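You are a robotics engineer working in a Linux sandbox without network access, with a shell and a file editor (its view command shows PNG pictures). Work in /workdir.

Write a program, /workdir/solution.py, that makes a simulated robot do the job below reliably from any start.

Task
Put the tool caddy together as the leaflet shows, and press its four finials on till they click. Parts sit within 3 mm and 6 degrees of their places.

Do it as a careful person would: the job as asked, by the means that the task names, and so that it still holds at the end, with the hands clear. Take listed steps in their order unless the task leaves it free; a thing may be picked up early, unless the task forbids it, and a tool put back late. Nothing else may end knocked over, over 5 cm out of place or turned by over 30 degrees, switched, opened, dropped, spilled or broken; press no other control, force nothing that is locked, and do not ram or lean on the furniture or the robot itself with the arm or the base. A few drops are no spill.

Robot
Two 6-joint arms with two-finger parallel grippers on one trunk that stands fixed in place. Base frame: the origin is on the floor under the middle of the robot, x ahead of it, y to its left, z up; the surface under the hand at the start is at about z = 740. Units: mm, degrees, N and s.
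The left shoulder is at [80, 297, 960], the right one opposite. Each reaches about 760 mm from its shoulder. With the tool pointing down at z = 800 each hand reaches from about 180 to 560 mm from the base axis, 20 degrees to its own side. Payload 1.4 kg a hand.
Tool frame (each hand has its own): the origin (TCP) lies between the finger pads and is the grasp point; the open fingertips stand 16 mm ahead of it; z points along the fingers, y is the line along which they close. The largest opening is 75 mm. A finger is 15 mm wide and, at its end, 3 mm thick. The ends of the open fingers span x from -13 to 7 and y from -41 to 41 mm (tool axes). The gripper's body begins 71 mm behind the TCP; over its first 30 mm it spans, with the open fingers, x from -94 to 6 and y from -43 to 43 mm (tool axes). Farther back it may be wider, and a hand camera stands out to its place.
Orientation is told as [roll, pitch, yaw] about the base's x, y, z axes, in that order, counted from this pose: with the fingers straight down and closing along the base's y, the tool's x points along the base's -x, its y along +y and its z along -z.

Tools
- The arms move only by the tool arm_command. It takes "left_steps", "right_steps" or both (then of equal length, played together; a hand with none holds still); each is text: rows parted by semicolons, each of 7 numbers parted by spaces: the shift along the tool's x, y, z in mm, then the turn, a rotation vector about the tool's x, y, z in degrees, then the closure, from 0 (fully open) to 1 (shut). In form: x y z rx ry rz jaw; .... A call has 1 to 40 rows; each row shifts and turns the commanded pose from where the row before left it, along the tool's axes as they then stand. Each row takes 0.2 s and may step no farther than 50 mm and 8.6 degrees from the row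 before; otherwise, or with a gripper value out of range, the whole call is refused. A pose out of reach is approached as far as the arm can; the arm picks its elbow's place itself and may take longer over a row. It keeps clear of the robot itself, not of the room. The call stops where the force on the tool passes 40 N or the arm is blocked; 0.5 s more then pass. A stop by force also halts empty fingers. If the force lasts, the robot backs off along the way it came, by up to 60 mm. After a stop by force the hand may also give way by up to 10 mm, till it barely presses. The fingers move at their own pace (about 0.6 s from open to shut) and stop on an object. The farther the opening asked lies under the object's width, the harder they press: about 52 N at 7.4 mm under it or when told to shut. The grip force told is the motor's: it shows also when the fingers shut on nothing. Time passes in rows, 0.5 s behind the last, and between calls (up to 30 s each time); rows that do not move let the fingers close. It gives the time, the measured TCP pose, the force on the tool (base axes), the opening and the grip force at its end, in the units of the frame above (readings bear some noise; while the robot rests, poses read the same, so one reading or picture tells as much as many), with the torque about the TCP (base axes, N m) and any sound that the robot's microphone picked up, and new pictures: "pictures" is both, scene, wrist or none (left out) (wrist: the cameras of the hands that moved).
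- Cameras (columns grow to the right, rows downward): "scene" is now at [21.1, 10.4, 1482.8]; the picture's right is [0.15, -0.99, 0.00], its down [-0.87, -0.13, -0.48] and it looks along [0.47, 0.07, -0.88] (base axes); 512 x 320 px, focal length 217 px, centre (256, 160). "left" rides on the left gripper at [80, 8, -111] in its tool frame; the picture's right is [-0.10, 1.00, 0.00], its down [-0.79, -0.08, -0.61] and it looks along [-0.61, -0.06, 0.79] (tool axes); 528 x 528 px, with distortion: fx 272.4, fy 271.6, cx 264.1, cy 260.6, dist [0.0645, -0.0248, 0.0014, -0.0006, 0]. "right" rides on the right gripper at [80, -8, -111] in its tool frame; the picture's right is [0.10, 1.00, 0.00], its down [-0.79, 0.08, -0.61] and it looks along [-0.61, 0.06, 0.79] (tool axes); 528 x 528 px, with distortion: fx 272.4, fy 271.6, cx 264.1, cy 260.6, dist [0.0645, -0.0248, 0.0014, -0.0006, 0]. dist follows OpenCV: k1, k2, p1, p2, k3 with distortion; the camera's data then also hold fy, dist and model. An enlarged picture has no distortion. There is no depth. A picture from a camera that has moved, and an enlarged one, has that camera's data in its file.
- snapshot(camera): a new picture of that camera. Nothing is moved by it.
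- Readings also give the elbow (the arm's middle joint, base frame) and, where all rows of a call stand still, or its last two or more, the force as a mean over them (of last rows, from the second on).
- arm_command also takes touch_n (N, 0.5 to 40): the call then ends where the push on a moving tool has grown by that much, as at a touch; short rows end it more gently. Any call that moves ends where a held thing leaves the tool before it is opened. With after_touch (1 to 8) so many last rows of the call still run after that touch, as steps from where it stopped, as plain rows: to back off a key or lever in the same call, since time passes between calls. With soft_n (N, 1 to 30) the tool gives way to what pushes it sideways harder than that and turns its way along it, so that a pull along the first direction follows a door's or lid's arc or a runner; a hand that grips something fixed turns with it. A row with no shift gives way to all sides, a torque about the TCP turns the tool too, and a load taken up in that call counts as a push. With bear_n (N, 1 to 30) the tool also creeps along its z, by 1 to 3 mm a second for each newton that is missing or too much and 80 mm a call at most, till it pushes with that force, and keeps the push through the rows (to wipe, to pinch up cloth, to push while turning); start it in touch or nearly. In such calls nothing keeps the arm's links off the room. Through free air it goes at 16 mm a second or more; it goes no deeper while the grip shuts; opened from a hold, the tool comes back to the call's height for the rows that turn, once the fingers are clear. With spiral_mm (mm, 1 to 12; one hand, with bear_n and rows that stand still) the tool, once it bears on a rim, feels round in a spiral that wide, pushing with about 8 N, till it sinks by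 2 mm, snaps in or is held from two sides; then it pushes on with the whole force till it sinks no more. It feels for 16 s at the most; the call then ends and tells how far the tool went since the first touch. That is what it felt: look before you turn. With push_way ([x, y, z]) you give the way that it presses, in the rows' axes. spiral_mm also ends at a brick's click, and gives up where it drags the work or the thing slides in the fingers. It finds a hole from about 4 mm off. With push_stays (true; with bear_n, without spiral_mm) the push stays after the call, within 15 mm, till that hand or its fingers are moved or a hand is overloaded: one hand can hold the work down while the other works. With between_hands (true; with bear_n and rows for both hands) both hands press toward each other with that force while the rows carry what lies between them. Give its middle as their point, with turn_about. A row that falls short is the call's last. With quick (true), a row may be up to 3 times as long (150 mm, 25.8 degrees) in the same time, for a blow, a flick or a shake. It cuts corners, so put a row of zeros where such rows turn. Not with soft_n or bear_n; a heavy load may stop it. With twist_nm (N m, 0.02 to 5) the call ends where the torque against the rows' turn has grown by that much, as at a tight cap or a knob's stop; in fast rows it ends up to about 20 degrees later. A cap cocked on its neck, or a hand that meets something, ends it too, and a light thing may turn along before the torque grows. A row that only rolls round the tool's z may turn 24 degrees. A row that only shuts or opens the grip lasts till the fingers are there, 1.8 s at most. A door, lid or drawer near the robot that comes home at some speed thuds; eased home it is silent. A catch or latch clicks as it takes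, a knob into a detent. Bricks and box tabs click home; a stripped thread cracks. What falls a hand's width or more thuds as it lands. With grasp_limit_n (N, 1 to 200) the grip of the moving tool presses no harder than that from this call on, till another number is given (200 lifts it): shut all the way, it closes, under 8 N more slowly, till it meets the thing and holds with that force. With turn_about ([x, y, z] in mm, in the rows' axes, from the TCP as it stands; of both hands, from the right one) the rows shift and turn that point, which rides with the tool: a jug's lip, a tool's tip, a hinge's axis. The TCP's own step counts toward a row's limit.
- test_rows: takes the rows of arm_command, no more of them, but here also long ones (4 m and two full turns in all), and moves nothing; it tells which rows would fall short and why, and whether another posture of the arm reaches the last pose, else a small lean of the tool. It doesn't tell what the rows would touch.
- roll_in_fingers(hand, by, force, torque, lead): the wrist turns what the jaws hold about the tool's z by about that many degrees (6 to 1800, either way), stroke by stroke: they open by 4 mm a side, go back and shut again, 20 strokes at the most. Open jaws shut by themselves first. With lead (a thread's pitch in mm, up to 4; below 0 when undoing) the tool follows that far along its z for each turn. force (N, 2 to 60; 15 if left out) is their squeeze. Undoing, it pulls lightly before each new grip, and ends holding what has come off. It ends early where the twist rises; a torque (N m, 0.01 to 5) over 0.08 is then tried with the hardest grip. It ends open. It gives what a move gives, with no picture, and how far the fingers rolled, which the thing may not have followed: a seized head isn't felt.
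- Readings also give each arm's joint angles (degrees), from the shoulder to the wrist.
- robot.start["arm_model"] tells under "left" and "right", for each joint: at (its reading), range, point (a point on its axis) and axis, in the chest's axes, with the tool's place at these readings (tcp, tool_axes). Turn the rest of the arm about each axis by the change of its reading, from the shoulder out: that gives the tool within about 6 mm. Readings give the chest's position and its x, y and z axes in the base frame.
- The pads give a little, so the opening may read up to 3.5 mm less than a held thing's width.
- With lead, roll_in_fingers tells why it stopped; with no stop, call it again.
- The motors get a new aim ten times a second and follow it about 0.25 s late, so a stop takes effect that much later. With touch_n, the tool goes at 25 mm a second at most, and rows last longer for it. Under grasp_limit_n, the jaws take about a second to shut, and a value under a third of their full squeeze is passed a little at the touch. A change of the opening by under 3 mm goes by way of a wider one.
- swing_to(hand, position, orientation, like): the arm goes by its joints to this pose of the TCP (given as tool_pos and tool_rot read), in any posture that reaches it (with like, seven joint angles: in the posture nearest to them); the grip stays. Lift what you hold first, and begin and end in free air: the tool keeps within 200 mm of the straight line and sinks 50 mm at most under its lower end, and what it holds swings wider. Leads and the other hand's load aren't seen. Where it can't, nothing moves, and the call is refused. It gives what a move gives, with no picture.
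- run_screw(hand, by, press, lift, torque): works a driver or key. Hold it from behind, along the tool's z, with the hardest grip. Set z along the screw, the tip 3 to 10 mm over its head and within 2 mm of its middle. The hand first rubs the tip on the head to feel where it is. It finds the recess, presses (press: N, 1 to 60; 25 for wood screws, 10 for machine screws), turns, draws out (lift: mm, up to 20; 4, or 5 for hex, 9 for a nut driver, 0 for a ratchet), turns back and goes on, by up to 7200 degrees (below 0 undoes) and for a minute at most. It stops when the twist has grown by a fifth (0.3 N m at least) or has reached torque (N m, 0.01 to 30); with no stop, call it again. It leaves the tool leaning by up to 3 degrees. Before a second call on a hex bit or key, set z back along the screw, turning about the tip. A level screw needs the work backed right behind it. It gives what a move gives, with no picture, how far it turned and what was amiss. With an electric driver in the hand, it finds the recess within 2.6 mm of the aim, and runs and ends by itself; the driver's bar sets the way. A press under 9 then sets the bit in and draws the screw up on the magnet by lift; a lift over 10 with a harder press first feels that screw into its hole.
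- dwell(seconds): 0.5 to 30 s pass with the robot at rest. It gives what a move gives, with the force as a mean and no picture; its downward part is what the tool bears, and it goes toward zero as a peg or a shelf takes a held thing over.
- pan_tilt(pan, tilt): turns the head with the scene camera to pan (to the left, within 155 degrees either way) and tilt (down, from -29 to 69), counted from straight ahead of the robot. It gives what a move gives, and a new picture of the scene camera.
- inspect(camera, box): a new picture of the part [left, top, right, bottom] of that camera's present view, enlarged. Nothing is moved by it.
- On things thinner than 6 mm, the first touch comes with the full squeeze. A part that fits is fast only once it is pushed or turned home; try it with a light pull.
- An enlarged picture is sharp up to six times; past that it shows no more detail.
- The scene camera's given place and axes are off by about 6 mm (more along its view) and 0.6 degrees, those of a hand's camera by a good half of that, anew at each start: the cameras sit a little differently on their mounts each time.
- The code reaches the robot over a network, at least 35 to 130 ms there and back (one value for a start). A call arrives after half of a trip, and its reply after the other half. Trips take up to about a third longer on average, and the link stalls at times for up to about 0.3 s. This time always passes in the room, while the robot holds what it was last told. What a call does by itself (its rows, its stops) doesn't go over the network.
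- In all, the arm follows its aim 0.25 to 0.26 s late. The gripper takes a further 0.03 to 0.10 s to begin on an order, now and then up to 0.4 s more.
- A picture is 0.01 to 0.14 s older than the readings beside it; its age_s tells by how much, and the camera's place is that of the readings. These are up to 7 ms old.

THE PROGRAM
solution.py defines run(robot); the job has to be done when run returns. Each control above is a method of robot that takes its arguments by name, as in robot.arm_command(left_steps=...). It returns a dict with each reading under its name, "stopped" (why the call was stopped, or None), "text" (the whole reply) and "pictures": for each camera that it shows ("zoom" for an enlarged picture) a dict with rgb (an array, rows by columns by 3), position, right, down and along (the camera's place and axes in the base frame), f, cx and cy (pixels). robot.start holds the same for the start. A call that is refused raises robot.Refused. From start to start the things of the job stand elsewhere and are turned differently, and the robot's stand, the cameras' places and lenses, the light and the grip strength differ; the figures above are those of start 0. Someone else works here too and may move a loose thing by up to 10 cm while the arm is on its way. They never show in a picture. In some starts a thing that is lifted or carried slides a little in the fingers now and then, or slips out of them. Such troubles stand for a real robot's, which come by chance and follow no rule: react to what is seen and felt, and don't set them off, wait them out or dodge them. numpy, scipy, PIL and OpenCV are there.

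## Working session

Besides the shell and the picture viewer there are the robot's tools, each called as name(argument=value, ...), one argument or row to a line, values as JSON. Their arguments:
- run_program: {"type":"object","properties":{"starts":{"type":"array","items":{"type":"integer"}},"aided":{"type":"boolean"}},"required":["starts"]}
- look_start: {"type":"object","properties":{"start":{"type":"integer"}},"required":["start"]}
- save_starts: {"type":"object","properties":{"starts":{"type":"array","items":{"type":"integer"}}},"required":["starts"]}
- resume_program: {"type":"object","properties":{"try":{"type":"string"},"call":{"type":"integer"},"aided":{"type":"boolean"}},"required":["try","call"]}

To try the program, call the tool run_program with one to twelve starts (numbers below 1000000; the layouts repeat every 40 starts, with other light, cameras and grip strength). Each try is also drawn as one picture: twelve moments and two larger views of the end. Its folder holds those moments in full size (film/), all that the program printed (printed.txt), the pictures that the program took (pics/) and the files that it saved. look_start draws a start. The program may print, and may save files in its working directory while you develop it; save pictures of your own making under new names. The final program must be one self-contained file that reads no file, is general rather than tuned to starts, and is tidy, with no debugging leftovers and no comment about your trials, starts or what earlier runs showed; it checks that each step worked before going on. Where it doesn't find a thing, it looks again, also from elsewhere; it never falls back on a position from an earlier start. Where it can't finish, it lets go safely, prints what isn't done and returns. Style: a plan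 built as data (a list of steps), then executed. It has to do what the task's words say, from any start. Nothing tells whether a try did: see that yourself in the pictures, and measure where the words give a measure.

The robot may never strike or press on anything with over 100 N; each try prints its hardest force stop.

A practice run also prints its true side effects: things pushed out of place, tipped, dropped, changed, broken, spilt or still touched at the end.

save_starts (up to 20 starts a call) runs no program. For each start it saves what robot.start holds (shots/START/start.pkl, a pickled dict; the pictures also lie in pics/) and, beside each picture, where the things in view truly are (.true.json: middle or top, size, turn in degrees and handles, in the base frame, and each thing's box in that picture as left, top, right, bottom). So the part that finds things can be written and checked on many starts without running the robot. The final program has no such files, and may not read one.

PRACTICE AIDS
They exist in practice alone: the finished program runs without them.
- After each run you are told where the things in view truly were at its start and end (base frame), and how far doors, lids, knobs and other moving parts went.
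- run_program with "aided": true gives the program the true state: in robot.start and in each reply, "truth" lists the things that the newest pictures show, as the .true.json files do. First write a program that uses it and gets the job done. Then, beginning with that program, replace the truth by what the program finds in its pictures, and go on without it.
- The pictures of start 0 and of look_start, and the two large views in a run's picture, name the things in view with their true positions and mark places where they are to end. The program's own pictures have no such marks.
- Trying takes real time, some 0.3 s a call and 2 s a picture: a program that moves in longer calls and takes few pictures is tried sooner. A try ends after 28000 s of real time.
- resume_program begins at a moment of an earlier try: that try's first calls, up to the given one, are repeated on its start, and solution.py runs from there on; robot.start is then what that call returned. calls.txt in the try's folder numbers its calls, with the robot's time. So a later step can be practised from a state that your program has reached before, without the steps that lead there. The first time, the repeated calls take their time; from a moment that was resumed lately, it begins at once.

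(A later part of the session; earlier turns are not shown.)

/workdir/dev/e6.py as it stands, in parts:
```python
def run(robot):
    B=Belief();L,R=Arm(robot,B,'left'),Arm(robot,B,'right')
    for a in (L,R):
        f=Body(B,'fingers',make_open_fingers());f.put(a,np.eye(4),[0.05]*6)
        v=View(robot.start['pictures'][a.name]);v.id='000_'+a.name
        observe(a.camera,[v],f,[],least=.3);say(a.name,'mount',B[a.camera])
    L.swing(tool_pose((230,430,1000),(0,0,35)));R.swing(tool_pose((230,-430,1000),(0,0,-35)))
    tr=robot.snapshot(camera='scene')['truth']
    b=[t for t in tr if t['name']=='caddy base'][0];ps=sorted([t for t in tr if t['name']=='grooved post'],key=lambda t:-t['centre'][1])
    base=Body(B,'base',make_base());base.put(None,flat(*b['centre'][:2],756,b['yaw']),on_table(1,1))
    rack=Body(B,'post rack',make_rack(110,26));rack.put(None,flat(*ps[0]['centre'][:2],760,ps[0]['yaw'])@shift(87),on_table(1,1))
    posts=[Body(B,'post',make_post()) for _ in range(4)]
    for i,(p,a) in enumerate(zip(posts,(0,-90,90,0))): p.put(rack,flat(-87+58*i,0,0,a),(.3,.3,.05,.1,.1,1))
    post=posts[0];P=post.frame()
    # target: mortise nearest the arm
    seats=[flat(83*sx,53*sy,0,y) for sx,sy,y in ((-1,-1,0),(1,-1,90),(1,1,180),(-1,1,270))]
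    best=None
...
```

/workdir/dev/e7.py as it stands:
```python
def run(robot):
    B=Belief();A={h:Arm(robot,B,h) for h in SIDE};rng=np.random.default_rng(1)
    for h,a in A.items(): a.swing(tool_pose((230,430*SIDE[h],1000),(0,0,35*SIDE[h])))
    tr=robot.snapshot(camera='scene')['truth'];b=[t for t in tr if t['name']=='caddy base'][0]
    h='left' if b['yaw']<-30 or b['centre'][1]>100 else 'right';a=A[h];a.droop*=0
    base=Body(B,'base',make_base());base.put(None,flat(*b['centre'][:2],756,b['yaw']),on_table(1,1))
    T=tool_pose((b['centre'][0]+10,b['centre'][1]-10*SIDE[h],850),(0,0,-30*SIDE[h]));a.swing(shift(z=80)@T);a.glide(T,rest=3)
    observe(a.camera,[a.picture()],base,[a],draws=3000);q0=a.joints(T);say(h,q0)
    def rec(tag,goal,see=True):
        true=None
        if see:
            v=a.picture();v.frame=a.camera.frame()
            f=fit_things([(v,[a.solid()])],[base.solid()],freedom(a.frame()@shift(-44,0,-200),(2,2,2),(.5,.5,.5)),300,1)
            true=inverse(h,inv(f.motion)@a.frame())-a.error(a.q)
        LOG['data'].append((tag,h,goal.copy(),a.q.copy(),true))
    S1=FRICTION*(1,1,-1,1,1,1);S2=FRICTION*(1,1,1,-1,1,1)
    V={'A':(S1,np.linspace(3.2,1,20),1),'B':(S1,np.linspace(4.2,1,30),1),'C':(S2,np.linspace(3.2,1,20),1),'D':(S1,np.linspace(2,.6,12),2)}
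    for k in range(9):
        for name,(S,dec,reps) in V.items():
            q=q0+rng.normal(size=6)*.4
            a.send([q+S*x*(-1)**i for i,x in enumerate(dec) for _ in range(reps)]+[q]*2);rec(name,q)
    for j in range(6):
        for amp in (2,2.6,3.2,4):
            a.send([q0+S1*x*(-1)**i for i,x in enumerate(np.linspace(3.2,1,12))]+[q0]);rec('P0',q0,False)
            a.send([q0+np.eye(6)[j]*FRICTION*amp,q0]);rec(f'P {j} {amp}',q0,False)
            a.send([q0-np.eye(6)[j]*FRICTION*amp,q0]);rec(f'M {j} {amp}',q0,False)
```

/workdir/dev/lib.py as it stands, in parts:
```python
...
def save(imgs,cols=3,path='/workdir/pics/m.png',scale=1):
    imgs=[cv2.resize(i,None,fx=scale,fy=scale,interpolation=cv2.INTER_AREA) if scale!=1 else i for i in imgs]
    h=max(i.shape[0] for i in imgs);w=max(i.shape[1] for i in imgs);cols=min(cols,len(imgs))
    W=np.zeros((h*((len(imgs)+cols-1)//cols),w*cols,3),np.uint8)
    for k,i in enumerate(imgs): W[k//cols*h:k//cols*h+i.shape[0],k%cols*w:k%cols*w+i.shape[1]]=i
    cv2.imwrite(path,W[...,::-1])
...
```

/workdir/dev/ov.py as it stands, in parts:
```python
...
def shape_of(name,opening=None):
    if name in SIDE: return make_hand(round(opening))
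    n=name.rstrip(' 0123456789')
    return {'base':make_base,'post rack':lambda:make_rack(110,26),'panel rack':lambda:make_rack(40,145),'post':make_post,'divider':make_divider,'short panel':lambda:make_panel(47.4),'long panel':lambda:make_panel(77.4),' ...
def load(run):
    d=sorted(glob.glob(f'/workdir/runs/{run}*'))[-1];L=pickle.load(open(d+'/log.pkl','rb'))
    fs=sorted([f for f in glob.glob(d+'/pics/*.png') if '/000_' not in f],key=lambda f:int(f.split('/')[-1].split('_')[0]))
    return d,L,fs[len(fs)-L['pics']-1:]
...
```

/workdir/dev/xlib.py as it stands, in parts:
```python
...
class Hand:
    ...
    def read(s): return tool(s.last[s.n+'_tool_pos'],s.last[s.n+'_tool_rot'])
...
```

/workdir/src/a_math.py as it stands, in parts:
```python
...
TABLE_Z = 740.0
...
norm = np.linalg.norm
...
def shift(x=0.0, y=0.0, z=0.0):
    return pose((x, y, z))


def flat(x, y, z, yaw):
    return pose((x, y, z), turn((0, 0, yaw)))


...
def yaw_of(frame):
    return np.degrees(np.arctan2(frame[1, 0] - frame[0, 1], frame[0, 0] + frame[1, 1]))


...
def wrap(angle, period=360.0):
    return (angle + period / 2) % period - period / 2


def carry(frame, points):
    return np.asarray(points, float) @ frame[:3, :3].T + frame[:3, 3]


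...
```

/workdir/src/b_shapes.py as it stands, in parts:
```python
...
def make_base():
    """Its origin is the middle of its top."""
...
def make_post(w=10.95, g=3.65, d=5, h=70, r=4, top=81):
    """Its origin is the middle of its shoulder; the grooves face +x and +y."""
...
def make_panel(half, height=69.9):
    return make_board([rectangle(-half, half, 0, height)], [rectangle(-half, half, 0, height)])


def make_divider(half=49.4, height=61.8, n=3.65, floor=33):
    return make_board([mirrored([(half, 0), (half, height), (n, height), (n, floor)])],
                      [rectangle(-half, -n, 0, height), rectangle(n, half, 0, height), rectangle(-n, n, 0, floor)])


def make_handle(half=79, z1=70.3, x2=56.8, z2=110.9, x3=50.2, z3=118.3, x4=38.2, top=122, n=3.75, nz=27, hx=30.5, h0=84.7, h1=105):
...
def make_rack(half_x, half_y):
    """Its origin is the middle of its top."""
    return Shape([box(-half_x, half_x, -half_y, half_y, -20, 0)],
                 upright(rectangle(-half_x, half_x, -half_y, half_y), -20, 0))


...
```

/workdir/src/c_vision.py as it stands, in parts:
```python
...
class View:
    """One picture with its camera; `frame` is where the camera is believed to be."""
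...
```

View /workdir/pics/m.png

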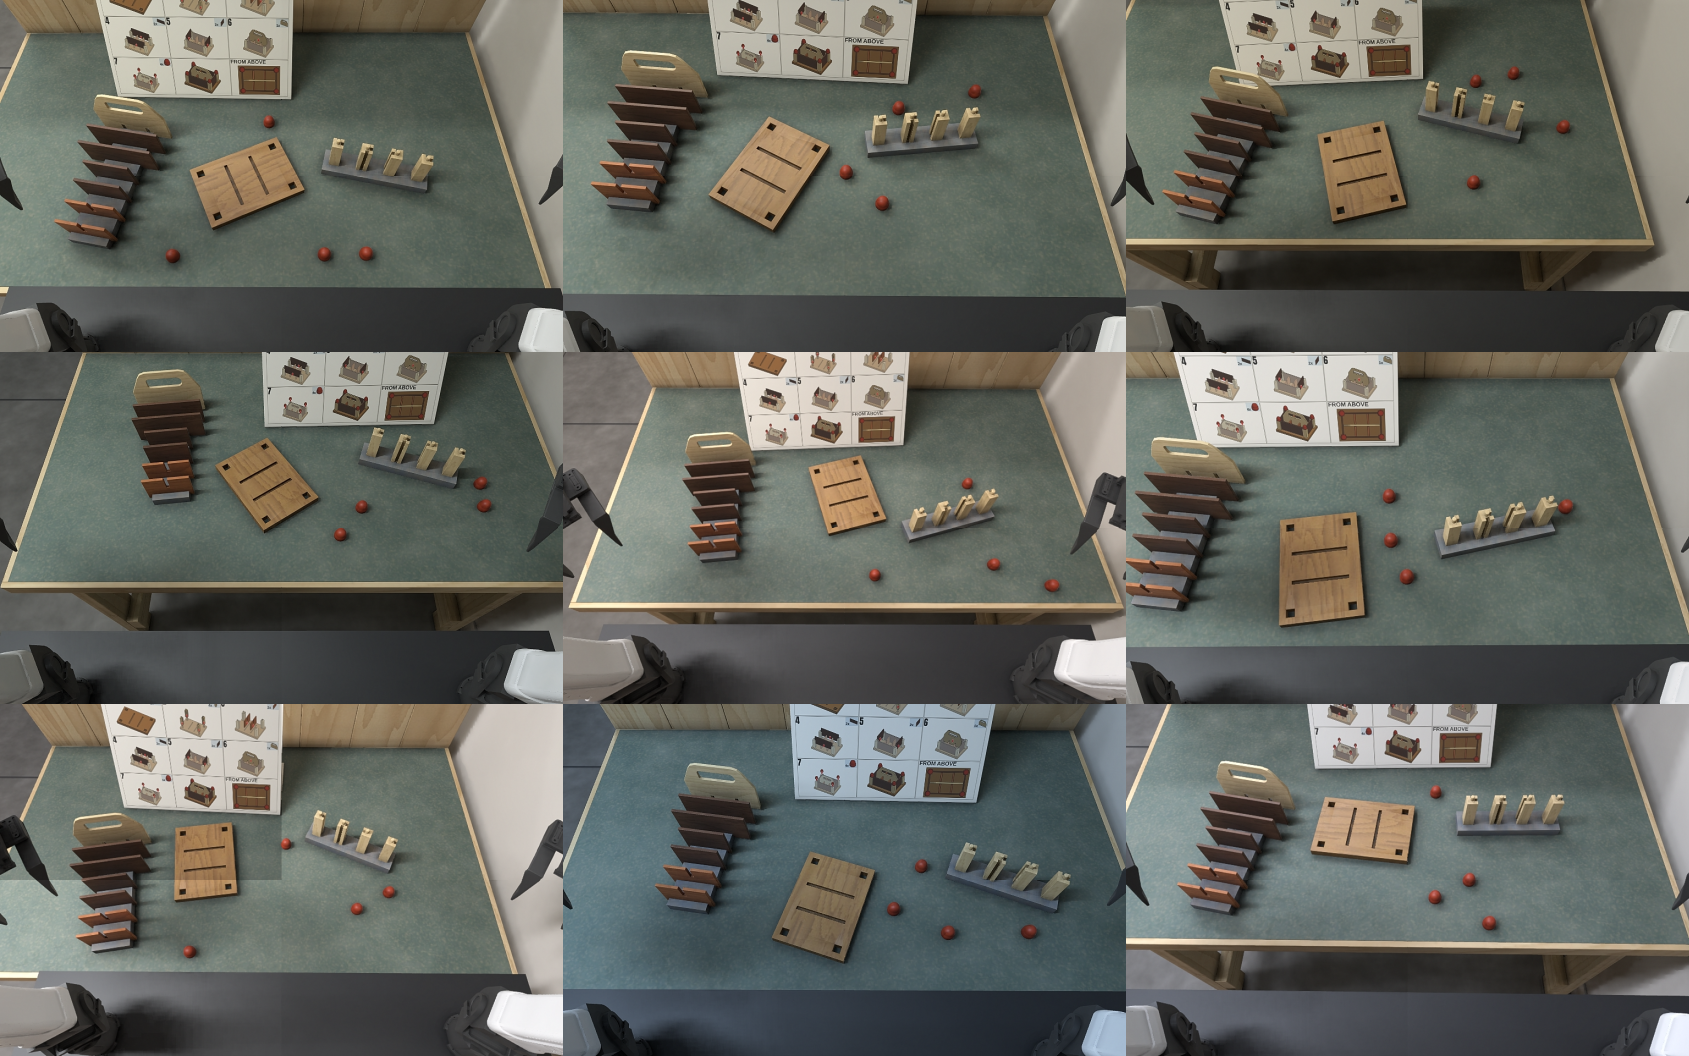

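```bash
cd /workdir && cat > src/f_ground.py <<'E'
# ----------------------------------------------------------------------------
# Finding things roughly, by colour, on a map of the table
# ----------------------------------------------------------------------------

CELL = 2.0
MAP_LOW, MAP_HIGH = np.array([100.0, -650.0]), np.array([900.0, 650.0])


def disc(mm):
    return cv2.getStructuringElement(cv2.MORPH_ELLIPSE, (2 * round(mm / CELL / 2) + 1,) * 2)


def blobs(mask):
    """The connected pieces of a mask as arrays of cells, the largest first."""
    count, labels, stats, _ = cv2.connectedComponentsWithStats(mask.astype(np.uint8))
    return [np.argwhere(labels == k) for k in (1 + np.argsort(-stats[1:, cv2.CC_STAT_AREA]))[:12]]


def filled(size, cells):
    mask = np.zeros(size, np.uint8)
    cv2.fillConvexPoly(mask, cv2.convexHull(np.round(cells[:, ::-1]).astype(np.int32)), 1)
    return mask > 0


class Ground:
    """Pictures from one place, laid onto the plane of the table as hues against the table's own."""

    def __init__(self, views):
        self.eye = views[0].frame[:3, 3]
        self.size = tuple(((MAP_HIGH - MAP_LOW) / CELL).astype(int))
        points = np.dstack([*self.places(np.indices(self.size).T).T, np.full(self.size, TABLE_Z)])
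        hue, self.seen = np.zeros(self.size + (2,), np.float32), np.zeros(self.size, bool)
        for view in views:
            pixels = view.pixels(points).astype(np.float32)
            inside = view.inside(pixels, -0.5) & ((points - self.eye) @ view.frame[:3, 2] > 50)
            colour = np.log(cv2.remap(cv2.GaussianBlur(view.rgb, (0, 0), 1.0), pixels, None, cv2.INTER_LINEAR,
                                      borderMode=cv2.BORDER_REPLICATE) + 4)
            hue[inside] = (colour[..., [0, 2]] - colour[..., [1]])[inside]
            self.seen |= inside
        own = np.percentile(hue[self.seen], 25, axis=0)
        for _ in range(5):
            own = np.median(hue[self.seen & (norm(hue - own, axis=2) < 0.08)], axis=0)
        self.warmth = (hue - own)[..., 0]
        self.bare = self.seen & (self.warmth < 0.085)

    @staticmethod
    def places(cells):
        return MAP_LOW + CELL * np.asarray(cells)

    def cells(self, points):
        """Where points show on the map."""
        rays = points - self.eye
        return ((self.eye + rays * (TABLE_Z - self.eye[2]) / np.minimum(rays[:, 2:], -1))[:, :2] - MAP_LOW) / CELL

    def cover(self, solids, grow=0.0):
        mask = np.zeros(self.size, np.uint8)
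        for shape, frame in solids:
            for block in shape.blocks:
                cells = np.clip(np.round(self.cells(carry(frame, block))[:, ::-1]), -5000, 5000)
                cv2.fillConvexPoly(mask, cv2.convexHull(cells.astype(np.int32)), 1)
        return cv2.dilate(mask, disc(grow)) > 0

    def table(self):
        """The cells of the table top's outline."""
        return blobs(cv2.morphologyEx(self.bare.astype(np.uint8), cv2.MORPH_OPEN, disc(24)))[0]

    def match(self, solids, near, yaws, unknown):
        """The best (score, pose) for each yaw of a group of solids, drawn as it would look at the place `near`."""
        picture = np.where(self.seen & ~unknown, 1.0 - 2.0 * self.bare, 0.0).astype(np.float32)
        found = []
        for yaw in yaws:
            inside = self.cover([(shape, flat(*near, 0, yaw) @ frame) for shape, frame in solids])
            ring = (cv2.dilate(inside.astype(np.uint8), disc(36)) > 0) & ~inside
            centre = np.round((np.asarray(near) - MAP_LOW) / CELL).astype(int)
            low = np.minimum(np.argwhere(ring).min(0), centre)
            high = np.maximum(np.argwhere(ring).max(0), centre) + 1
            pattern = (inside / inside.sum() - ring / ring.sum())[low[0]:high[0], low[1]:high[1]] / 2
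            scores = cv2.filter2D(picture, -1, pattern.astype(np.float32), anchor=(centre - low)[::-1].tolist(),
                                  borderType=cv2.BORDER_CONSTANT)
            best = np.unravel_index(scores.argmax(), self.size)
            found.append((scores[best], flat(*self.places(best), 0, yaw)))
        return sorted(found, key=lambda pair: -pair[0])

    def find(self, solids, unknown):
        """The likeliest (score, pose) of a group of solids, first one way round and then the other."""
        guesses = [self.match(solids, (450, y), range(0, 360, 15), unknown)[0] for y in (-280, 0, 280)]
        best = max(guesses, key=lambda pair: pair[0])[1]
        return [self.match(solids, np.clip(best[:2, 3], MAP_LOW + 1, MAP_HIGH - 3),
                           yaw_of(best) + flip + np.arange(-12, 13, 3), unknown)[0] for flip in (0, 180)]

    def finials(self, unknown):
        """The places of the red things of a finial's size."""
        red = cv2.morphologyEx(((self.warmth > 0.75) & ~unknown).astype(np.uint8), cv2.MORPH_OPEN, disc(6))
        shrink = 1 - 12 / (self.eye[2] - TABLE_Z)
        return [self.eye[:2] + shrink * (self.places(cells.mean(0)) - self.eye[:2])
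                for cells in blobs(red) if 110 < len(cells) * (CELL * shrink) ** 2 < 1500]
E
cat > dev/t.py <<'E'
from lib import *
post=make_post();boards=[make_divider()]*2+[make_panel(47.4)]*2+[make_panel(77.4)]*2+[make_handle()]
groups={'base':[(make_base(),shift(z=756))],
 'panel rack':[(make_rack(40,145),shift(z=760))]+[(b,shift(0,-126+42*i,746)) for i,b in enumerate(boards)],
 'post rack':[(make_rack(110,26),shift(z=760))]+[(post,flat(-87+58*i,0,760,a)) for i,a in enumerate((0,-90,90,0))]}
ims=[]
for s in range(10):
    t0=time.time()
    ps,tr=pickle.load(open(f'../runs/015_start{s}/scene.pkl','rb'))
    g=Ground([View(p) for p in ps[1:]]);tab=filled(g.size,g.table());unknown=np.zeros(g.size,bool)
    T=lambda n:[t for t in tr if t['name']==n]
    c=lambda t:np.array(t['centre'][:2])
    true={'base':(c(T('caddy base')[0]),T('caddy base')[0]['yaw']),'panel rack':(c(max(T('short panel'),key=lambda t:t['centre'][0])),T('short panel')[0]['yaw']),'post rack':(np.mean([c(t) for t in T('grooved post')],0),max(T('grooved post'),key=lambda t:t['centre'][1])['yaw'])}
    out=[]
    for n,sol in groups.items():
        r=g.find(sol,unknown);sc,P=max(r,key=lambda p:p[0]);unknown|=g.cover([(a,P@b) for a,b in sol],6)
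        out.append(f"{n} {r[0][0]:.2f}/{r[1][0]:.2f} {P[:2,3]-true[n][0]} {wrap(yaw_of(P)-true[n][1]):.0f}")
    rest=cv2.morphologyEx((tab&~g.bare&~unknown).astype(np.uint8),cv2.MORPH_OPEN,disc(30));bl=[b for b in blobs(rest) if len(b)*CELL**2>6000]
    wall=filled(g.size,bl[0]) if bl else unknown&False
    F=g.finials(unknown|wall|~tab)
    print(s,*out,len(bl),[np.round(min(norm(f-c(t)) for t in T('turned finial'))) for f in F],f'{time.time()-t0:.1f}s')
    im=np.dstack([np.clip(g.warmth*200+40,0,255),g.bare*120+unknown*60,wall*150+tab*60]).astype(np.uint8)[::-1,::-1];ims.append(im.copy())
save(ims[:9],3,scale=.75)
E
cd dev && python t.py | sed 's/np.float64//g'
```

```text
0 base 0.91/0.91 [-8. -1.] -180 panel rack 0.81/0.49 [-7.  2.] -1 post rack 0.74/0.74 [ -4.5  -10.25] -180 1 [(13.0), (15.0), (16.0), (16.0)] 11.2s
1 base 0.92/0.92 [-4.  9.] -1 panel rack 0.91/0.49 [ 0. 12.] -1 post rack 0.69/0.70 [-2.5  3.5] -0 1 [(10.0), (10.0), (12.0), (13.0)] 11.7s
2 base 0.95/0.95 [ -6. -13.] 1 panel rack 0.74/0.46 [ -7. -21.] -1 post rack 0.69/0.69 [-7.  -6.5] 179 1 [(12.0), (17.0), (17.0), (11.0)] 11.2s
3 base 0.88/0.88 [12. 12.] -1 panel rack 0.92/0.46 [14. 14.] -0 post rack 0.75/0.75 [12.75  5.5 ] -180 1 [(12.0), (11.0), (12.0), (11.0)] 11.0s
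4 base 0.95/0.95 [-3. -6.] -1 panel rack 0.87/0.50 [-5. -9.] 0 post rack 0.77/0.77 [-3. -6.] 1 1 [(7.0), (13.0), (9.0), (9.0)] 11.1s
5 base 0.94/0.94 [3. 9.] 179 panel rack 0.80/0.45 [1. 9.] 0 post rack 0.73/0.72 [6.5 7.5] -1 1 [(12.0), (8.0), (11.0), (9.0)] 11.1s
6 base 0.90/0.90 [ 9. -1.] -179 panel rack 0.90/0.48 [10.  2.] -0 post rack 0.74/0.74 [ 7.   -7.25] -179 1 [(3.0), (2.0), (3.0), (3.0)] 11.0s
7 base 0.90/0.90 [0. 3.] -180 panel rack 0.91/0.48 [3. 8.] 0 post rack 0.78/0.78 [ 1.5 -2. ] -180 1 [(4.0), (5.0), (4.0), (5.0)] 11.0s
8 base 0.97/0.97 [-5. -5.] 0 panel rack 0.89/0.51 [-2. -7.] -1 post rack 0.73/0.73 [-4.5 -5. ] -1 1 [(15.0), (10.0), (12.0), (11.0)] 10.9s
9 base 0.93/0.93 [0. 4.] 1 panel rack 0.93/0.50 [-1.  5.] -1 post rack 0.77/0.77 [1.25 2.5 ] -178 1 [(7.0), (9.0), (6.0), (5.0)] 10.3s
```

View /workdir/pics/m.png

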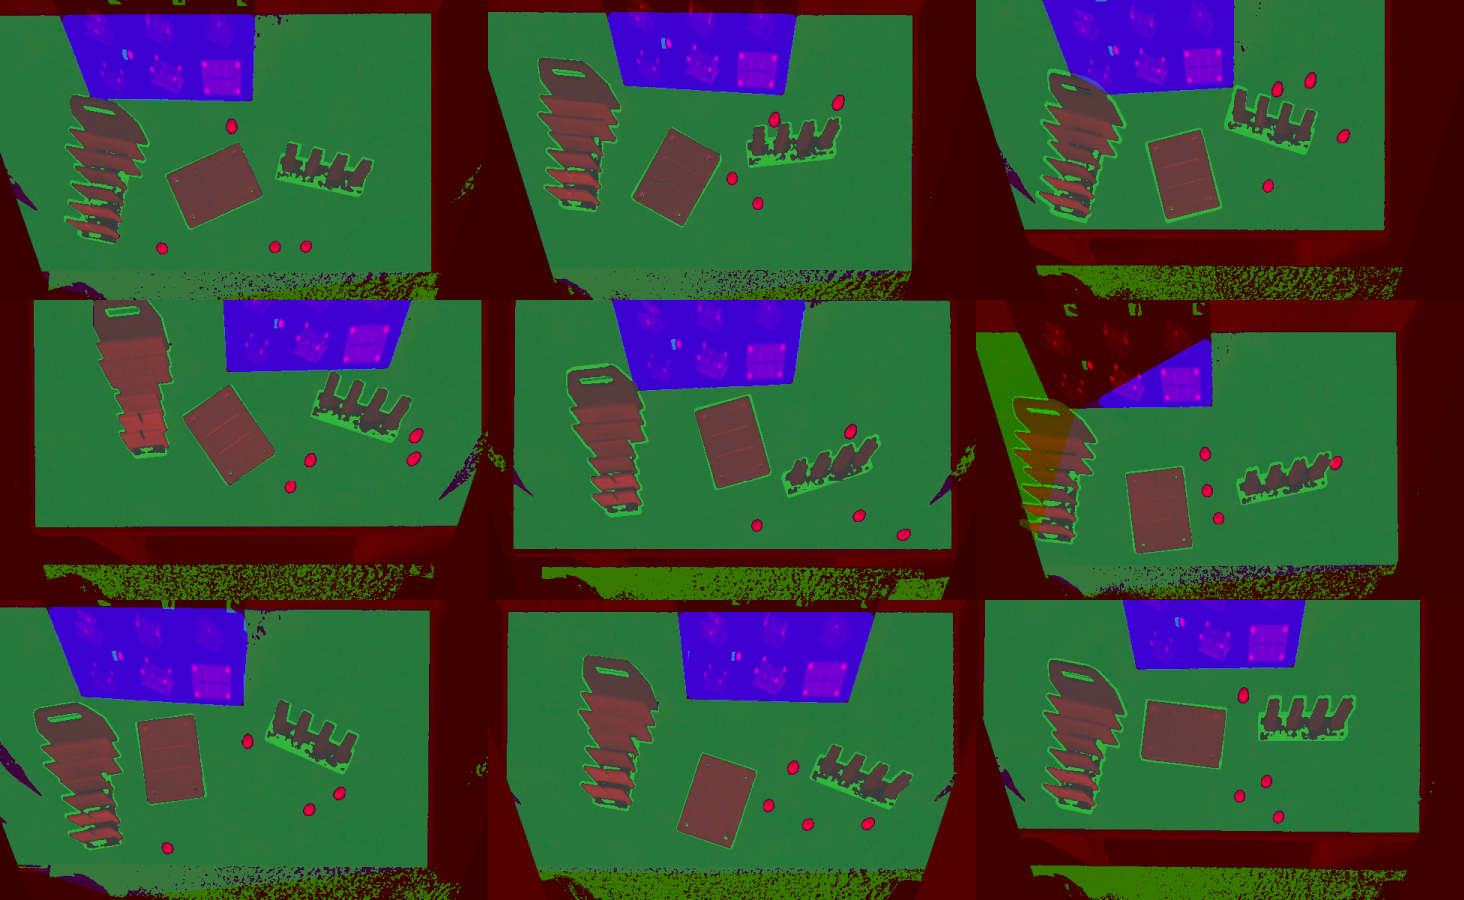

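```bash
cd /workdir && python - <<'E'
s=open('src/f_ground.py').read()
s=s.replace("CELL = 2.0","CELL = 2.5")
s=s.replace('''        self.warmth = (hue - own)[..., 0]
''','''        self.warmth = (hue - own)[..., 0];self.hue=hue-own
''')
open('src/f_ground.py','w').write(s)
E
cat > dev/t2.py <<'E'
from lib import *
for s in range(10):
    ps,tr=pickle.load(open(f'../runs/015_start{s}/scene.pkl','rb'))
    g=Ground([View(p) for p in ps[1:]])
    T=lambda n:[t for t in tr if t['name']==n]
    c=np.mean([t['centre'][:2] for t in T('grooved post')],0);yaw=max(T('grooved post'),key=lambda t:t['centre'][1])['yaw']
    sol=[(make_rack(110,26),shift(z=760))]+[(make_post(),flat(-87+58*i,0,760,a)) for i,a in enumerate((0,-90,90,0))]
    P=g.match(sol,c,yaw+np.arange(-2,3),np.zeros(g.size,bool))[0][1]
    rack=cv2.erode(g.cover([(a,P@b) for a,b in sol[:1]]).astype(np.uint8),disc(8))>0;posts=g.cover([(a,P@b) for a,b in sol[1:]],8)
    tab=cv2.erode(cv2.morphologyEx((g.bare).astype(np.uint8),cv2.MORPH_CLOSE,disc(6)),disc(12))>0;tab[:48]=0
    q=lambda m,p:np.percentile(g.hue[m],p,axis=0).T.round(2).tolist()
    print(s,'rack',q(rack&~posts,[10,50]),'table',q(tab,[1,99]),'sum',np.percentile(g.hue[rack&~posts].sum(1),[10,50]),np.percentile(g.hue[tab].sum(1),[1,99]))
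E
cd dev && python t2.py | sed -E 's/([0-9]\.[0-9]{2})[0-9]+/\1/g'
```

```text
0 rack [[0.07, 0.09], [0.04, 0.07]] table [[-0.03, 0.05], [-0.09, 0.03]] sum [0.14 0.16] [-0.05  0.04]
1 rack [[0.07, 0.09], [0.05, 0.08]] table [[-0.03, 0.04], [-0.07, 0.04]] sum [0.14 0.16] [-0.05  0.05]
2 rack [[0.07, 0.09], [0.03, 0.07]] table [[-0.03, 0.06], [-0.1, 0.03]] sum [0.15 0.16] [-0.05  0.04]
3 rack [[0.07, 0.09], [-0.01, 0.07]] table [[-0.03, 0.05], [-0.05, 0.03]] sum [0.13 0.17] [-0.04  0.04]
4 rack [[0.07, 0.09], [0.05, 0.07]] table [[-0.03, 0.05], [-0.06, 0.03]] sum [0.15 0.16] [-0.04  0.04]
5 rack [[0.07, 0.09], [0.02, 0.08]] table [[-0.03, 0.06], [-0.07, 0.04]] sum [0.14 0.17] [-0.04  0.05]
6 rack [[0.07, 0.09], [-0.02, 0.07]] table [[-0.03, 0.07], [-0.09, 0.04]] sum [0.12 0.16] [-0.04  0.05]
7 rack [[0.07, 0.1], [0.0, 0.07]] table [[-0.04, 0.04], [-0.06, 0.03]] sum [0.14 0.17] [-0.05  0.04]
8 rack [[0.06, 0.09], [0.05, 0.07]] table [[-0.03, 0.04], [-0.06, 0.03]] sum [0.14 0.16] [-0.04  0.04]
9 rack [[0.07, 0.09], [0.03, 0.07]] table [[-0.03, 0.04], [-0.07, 0.03]] sum [0.14 0.16] [-0.05  0.05]
```

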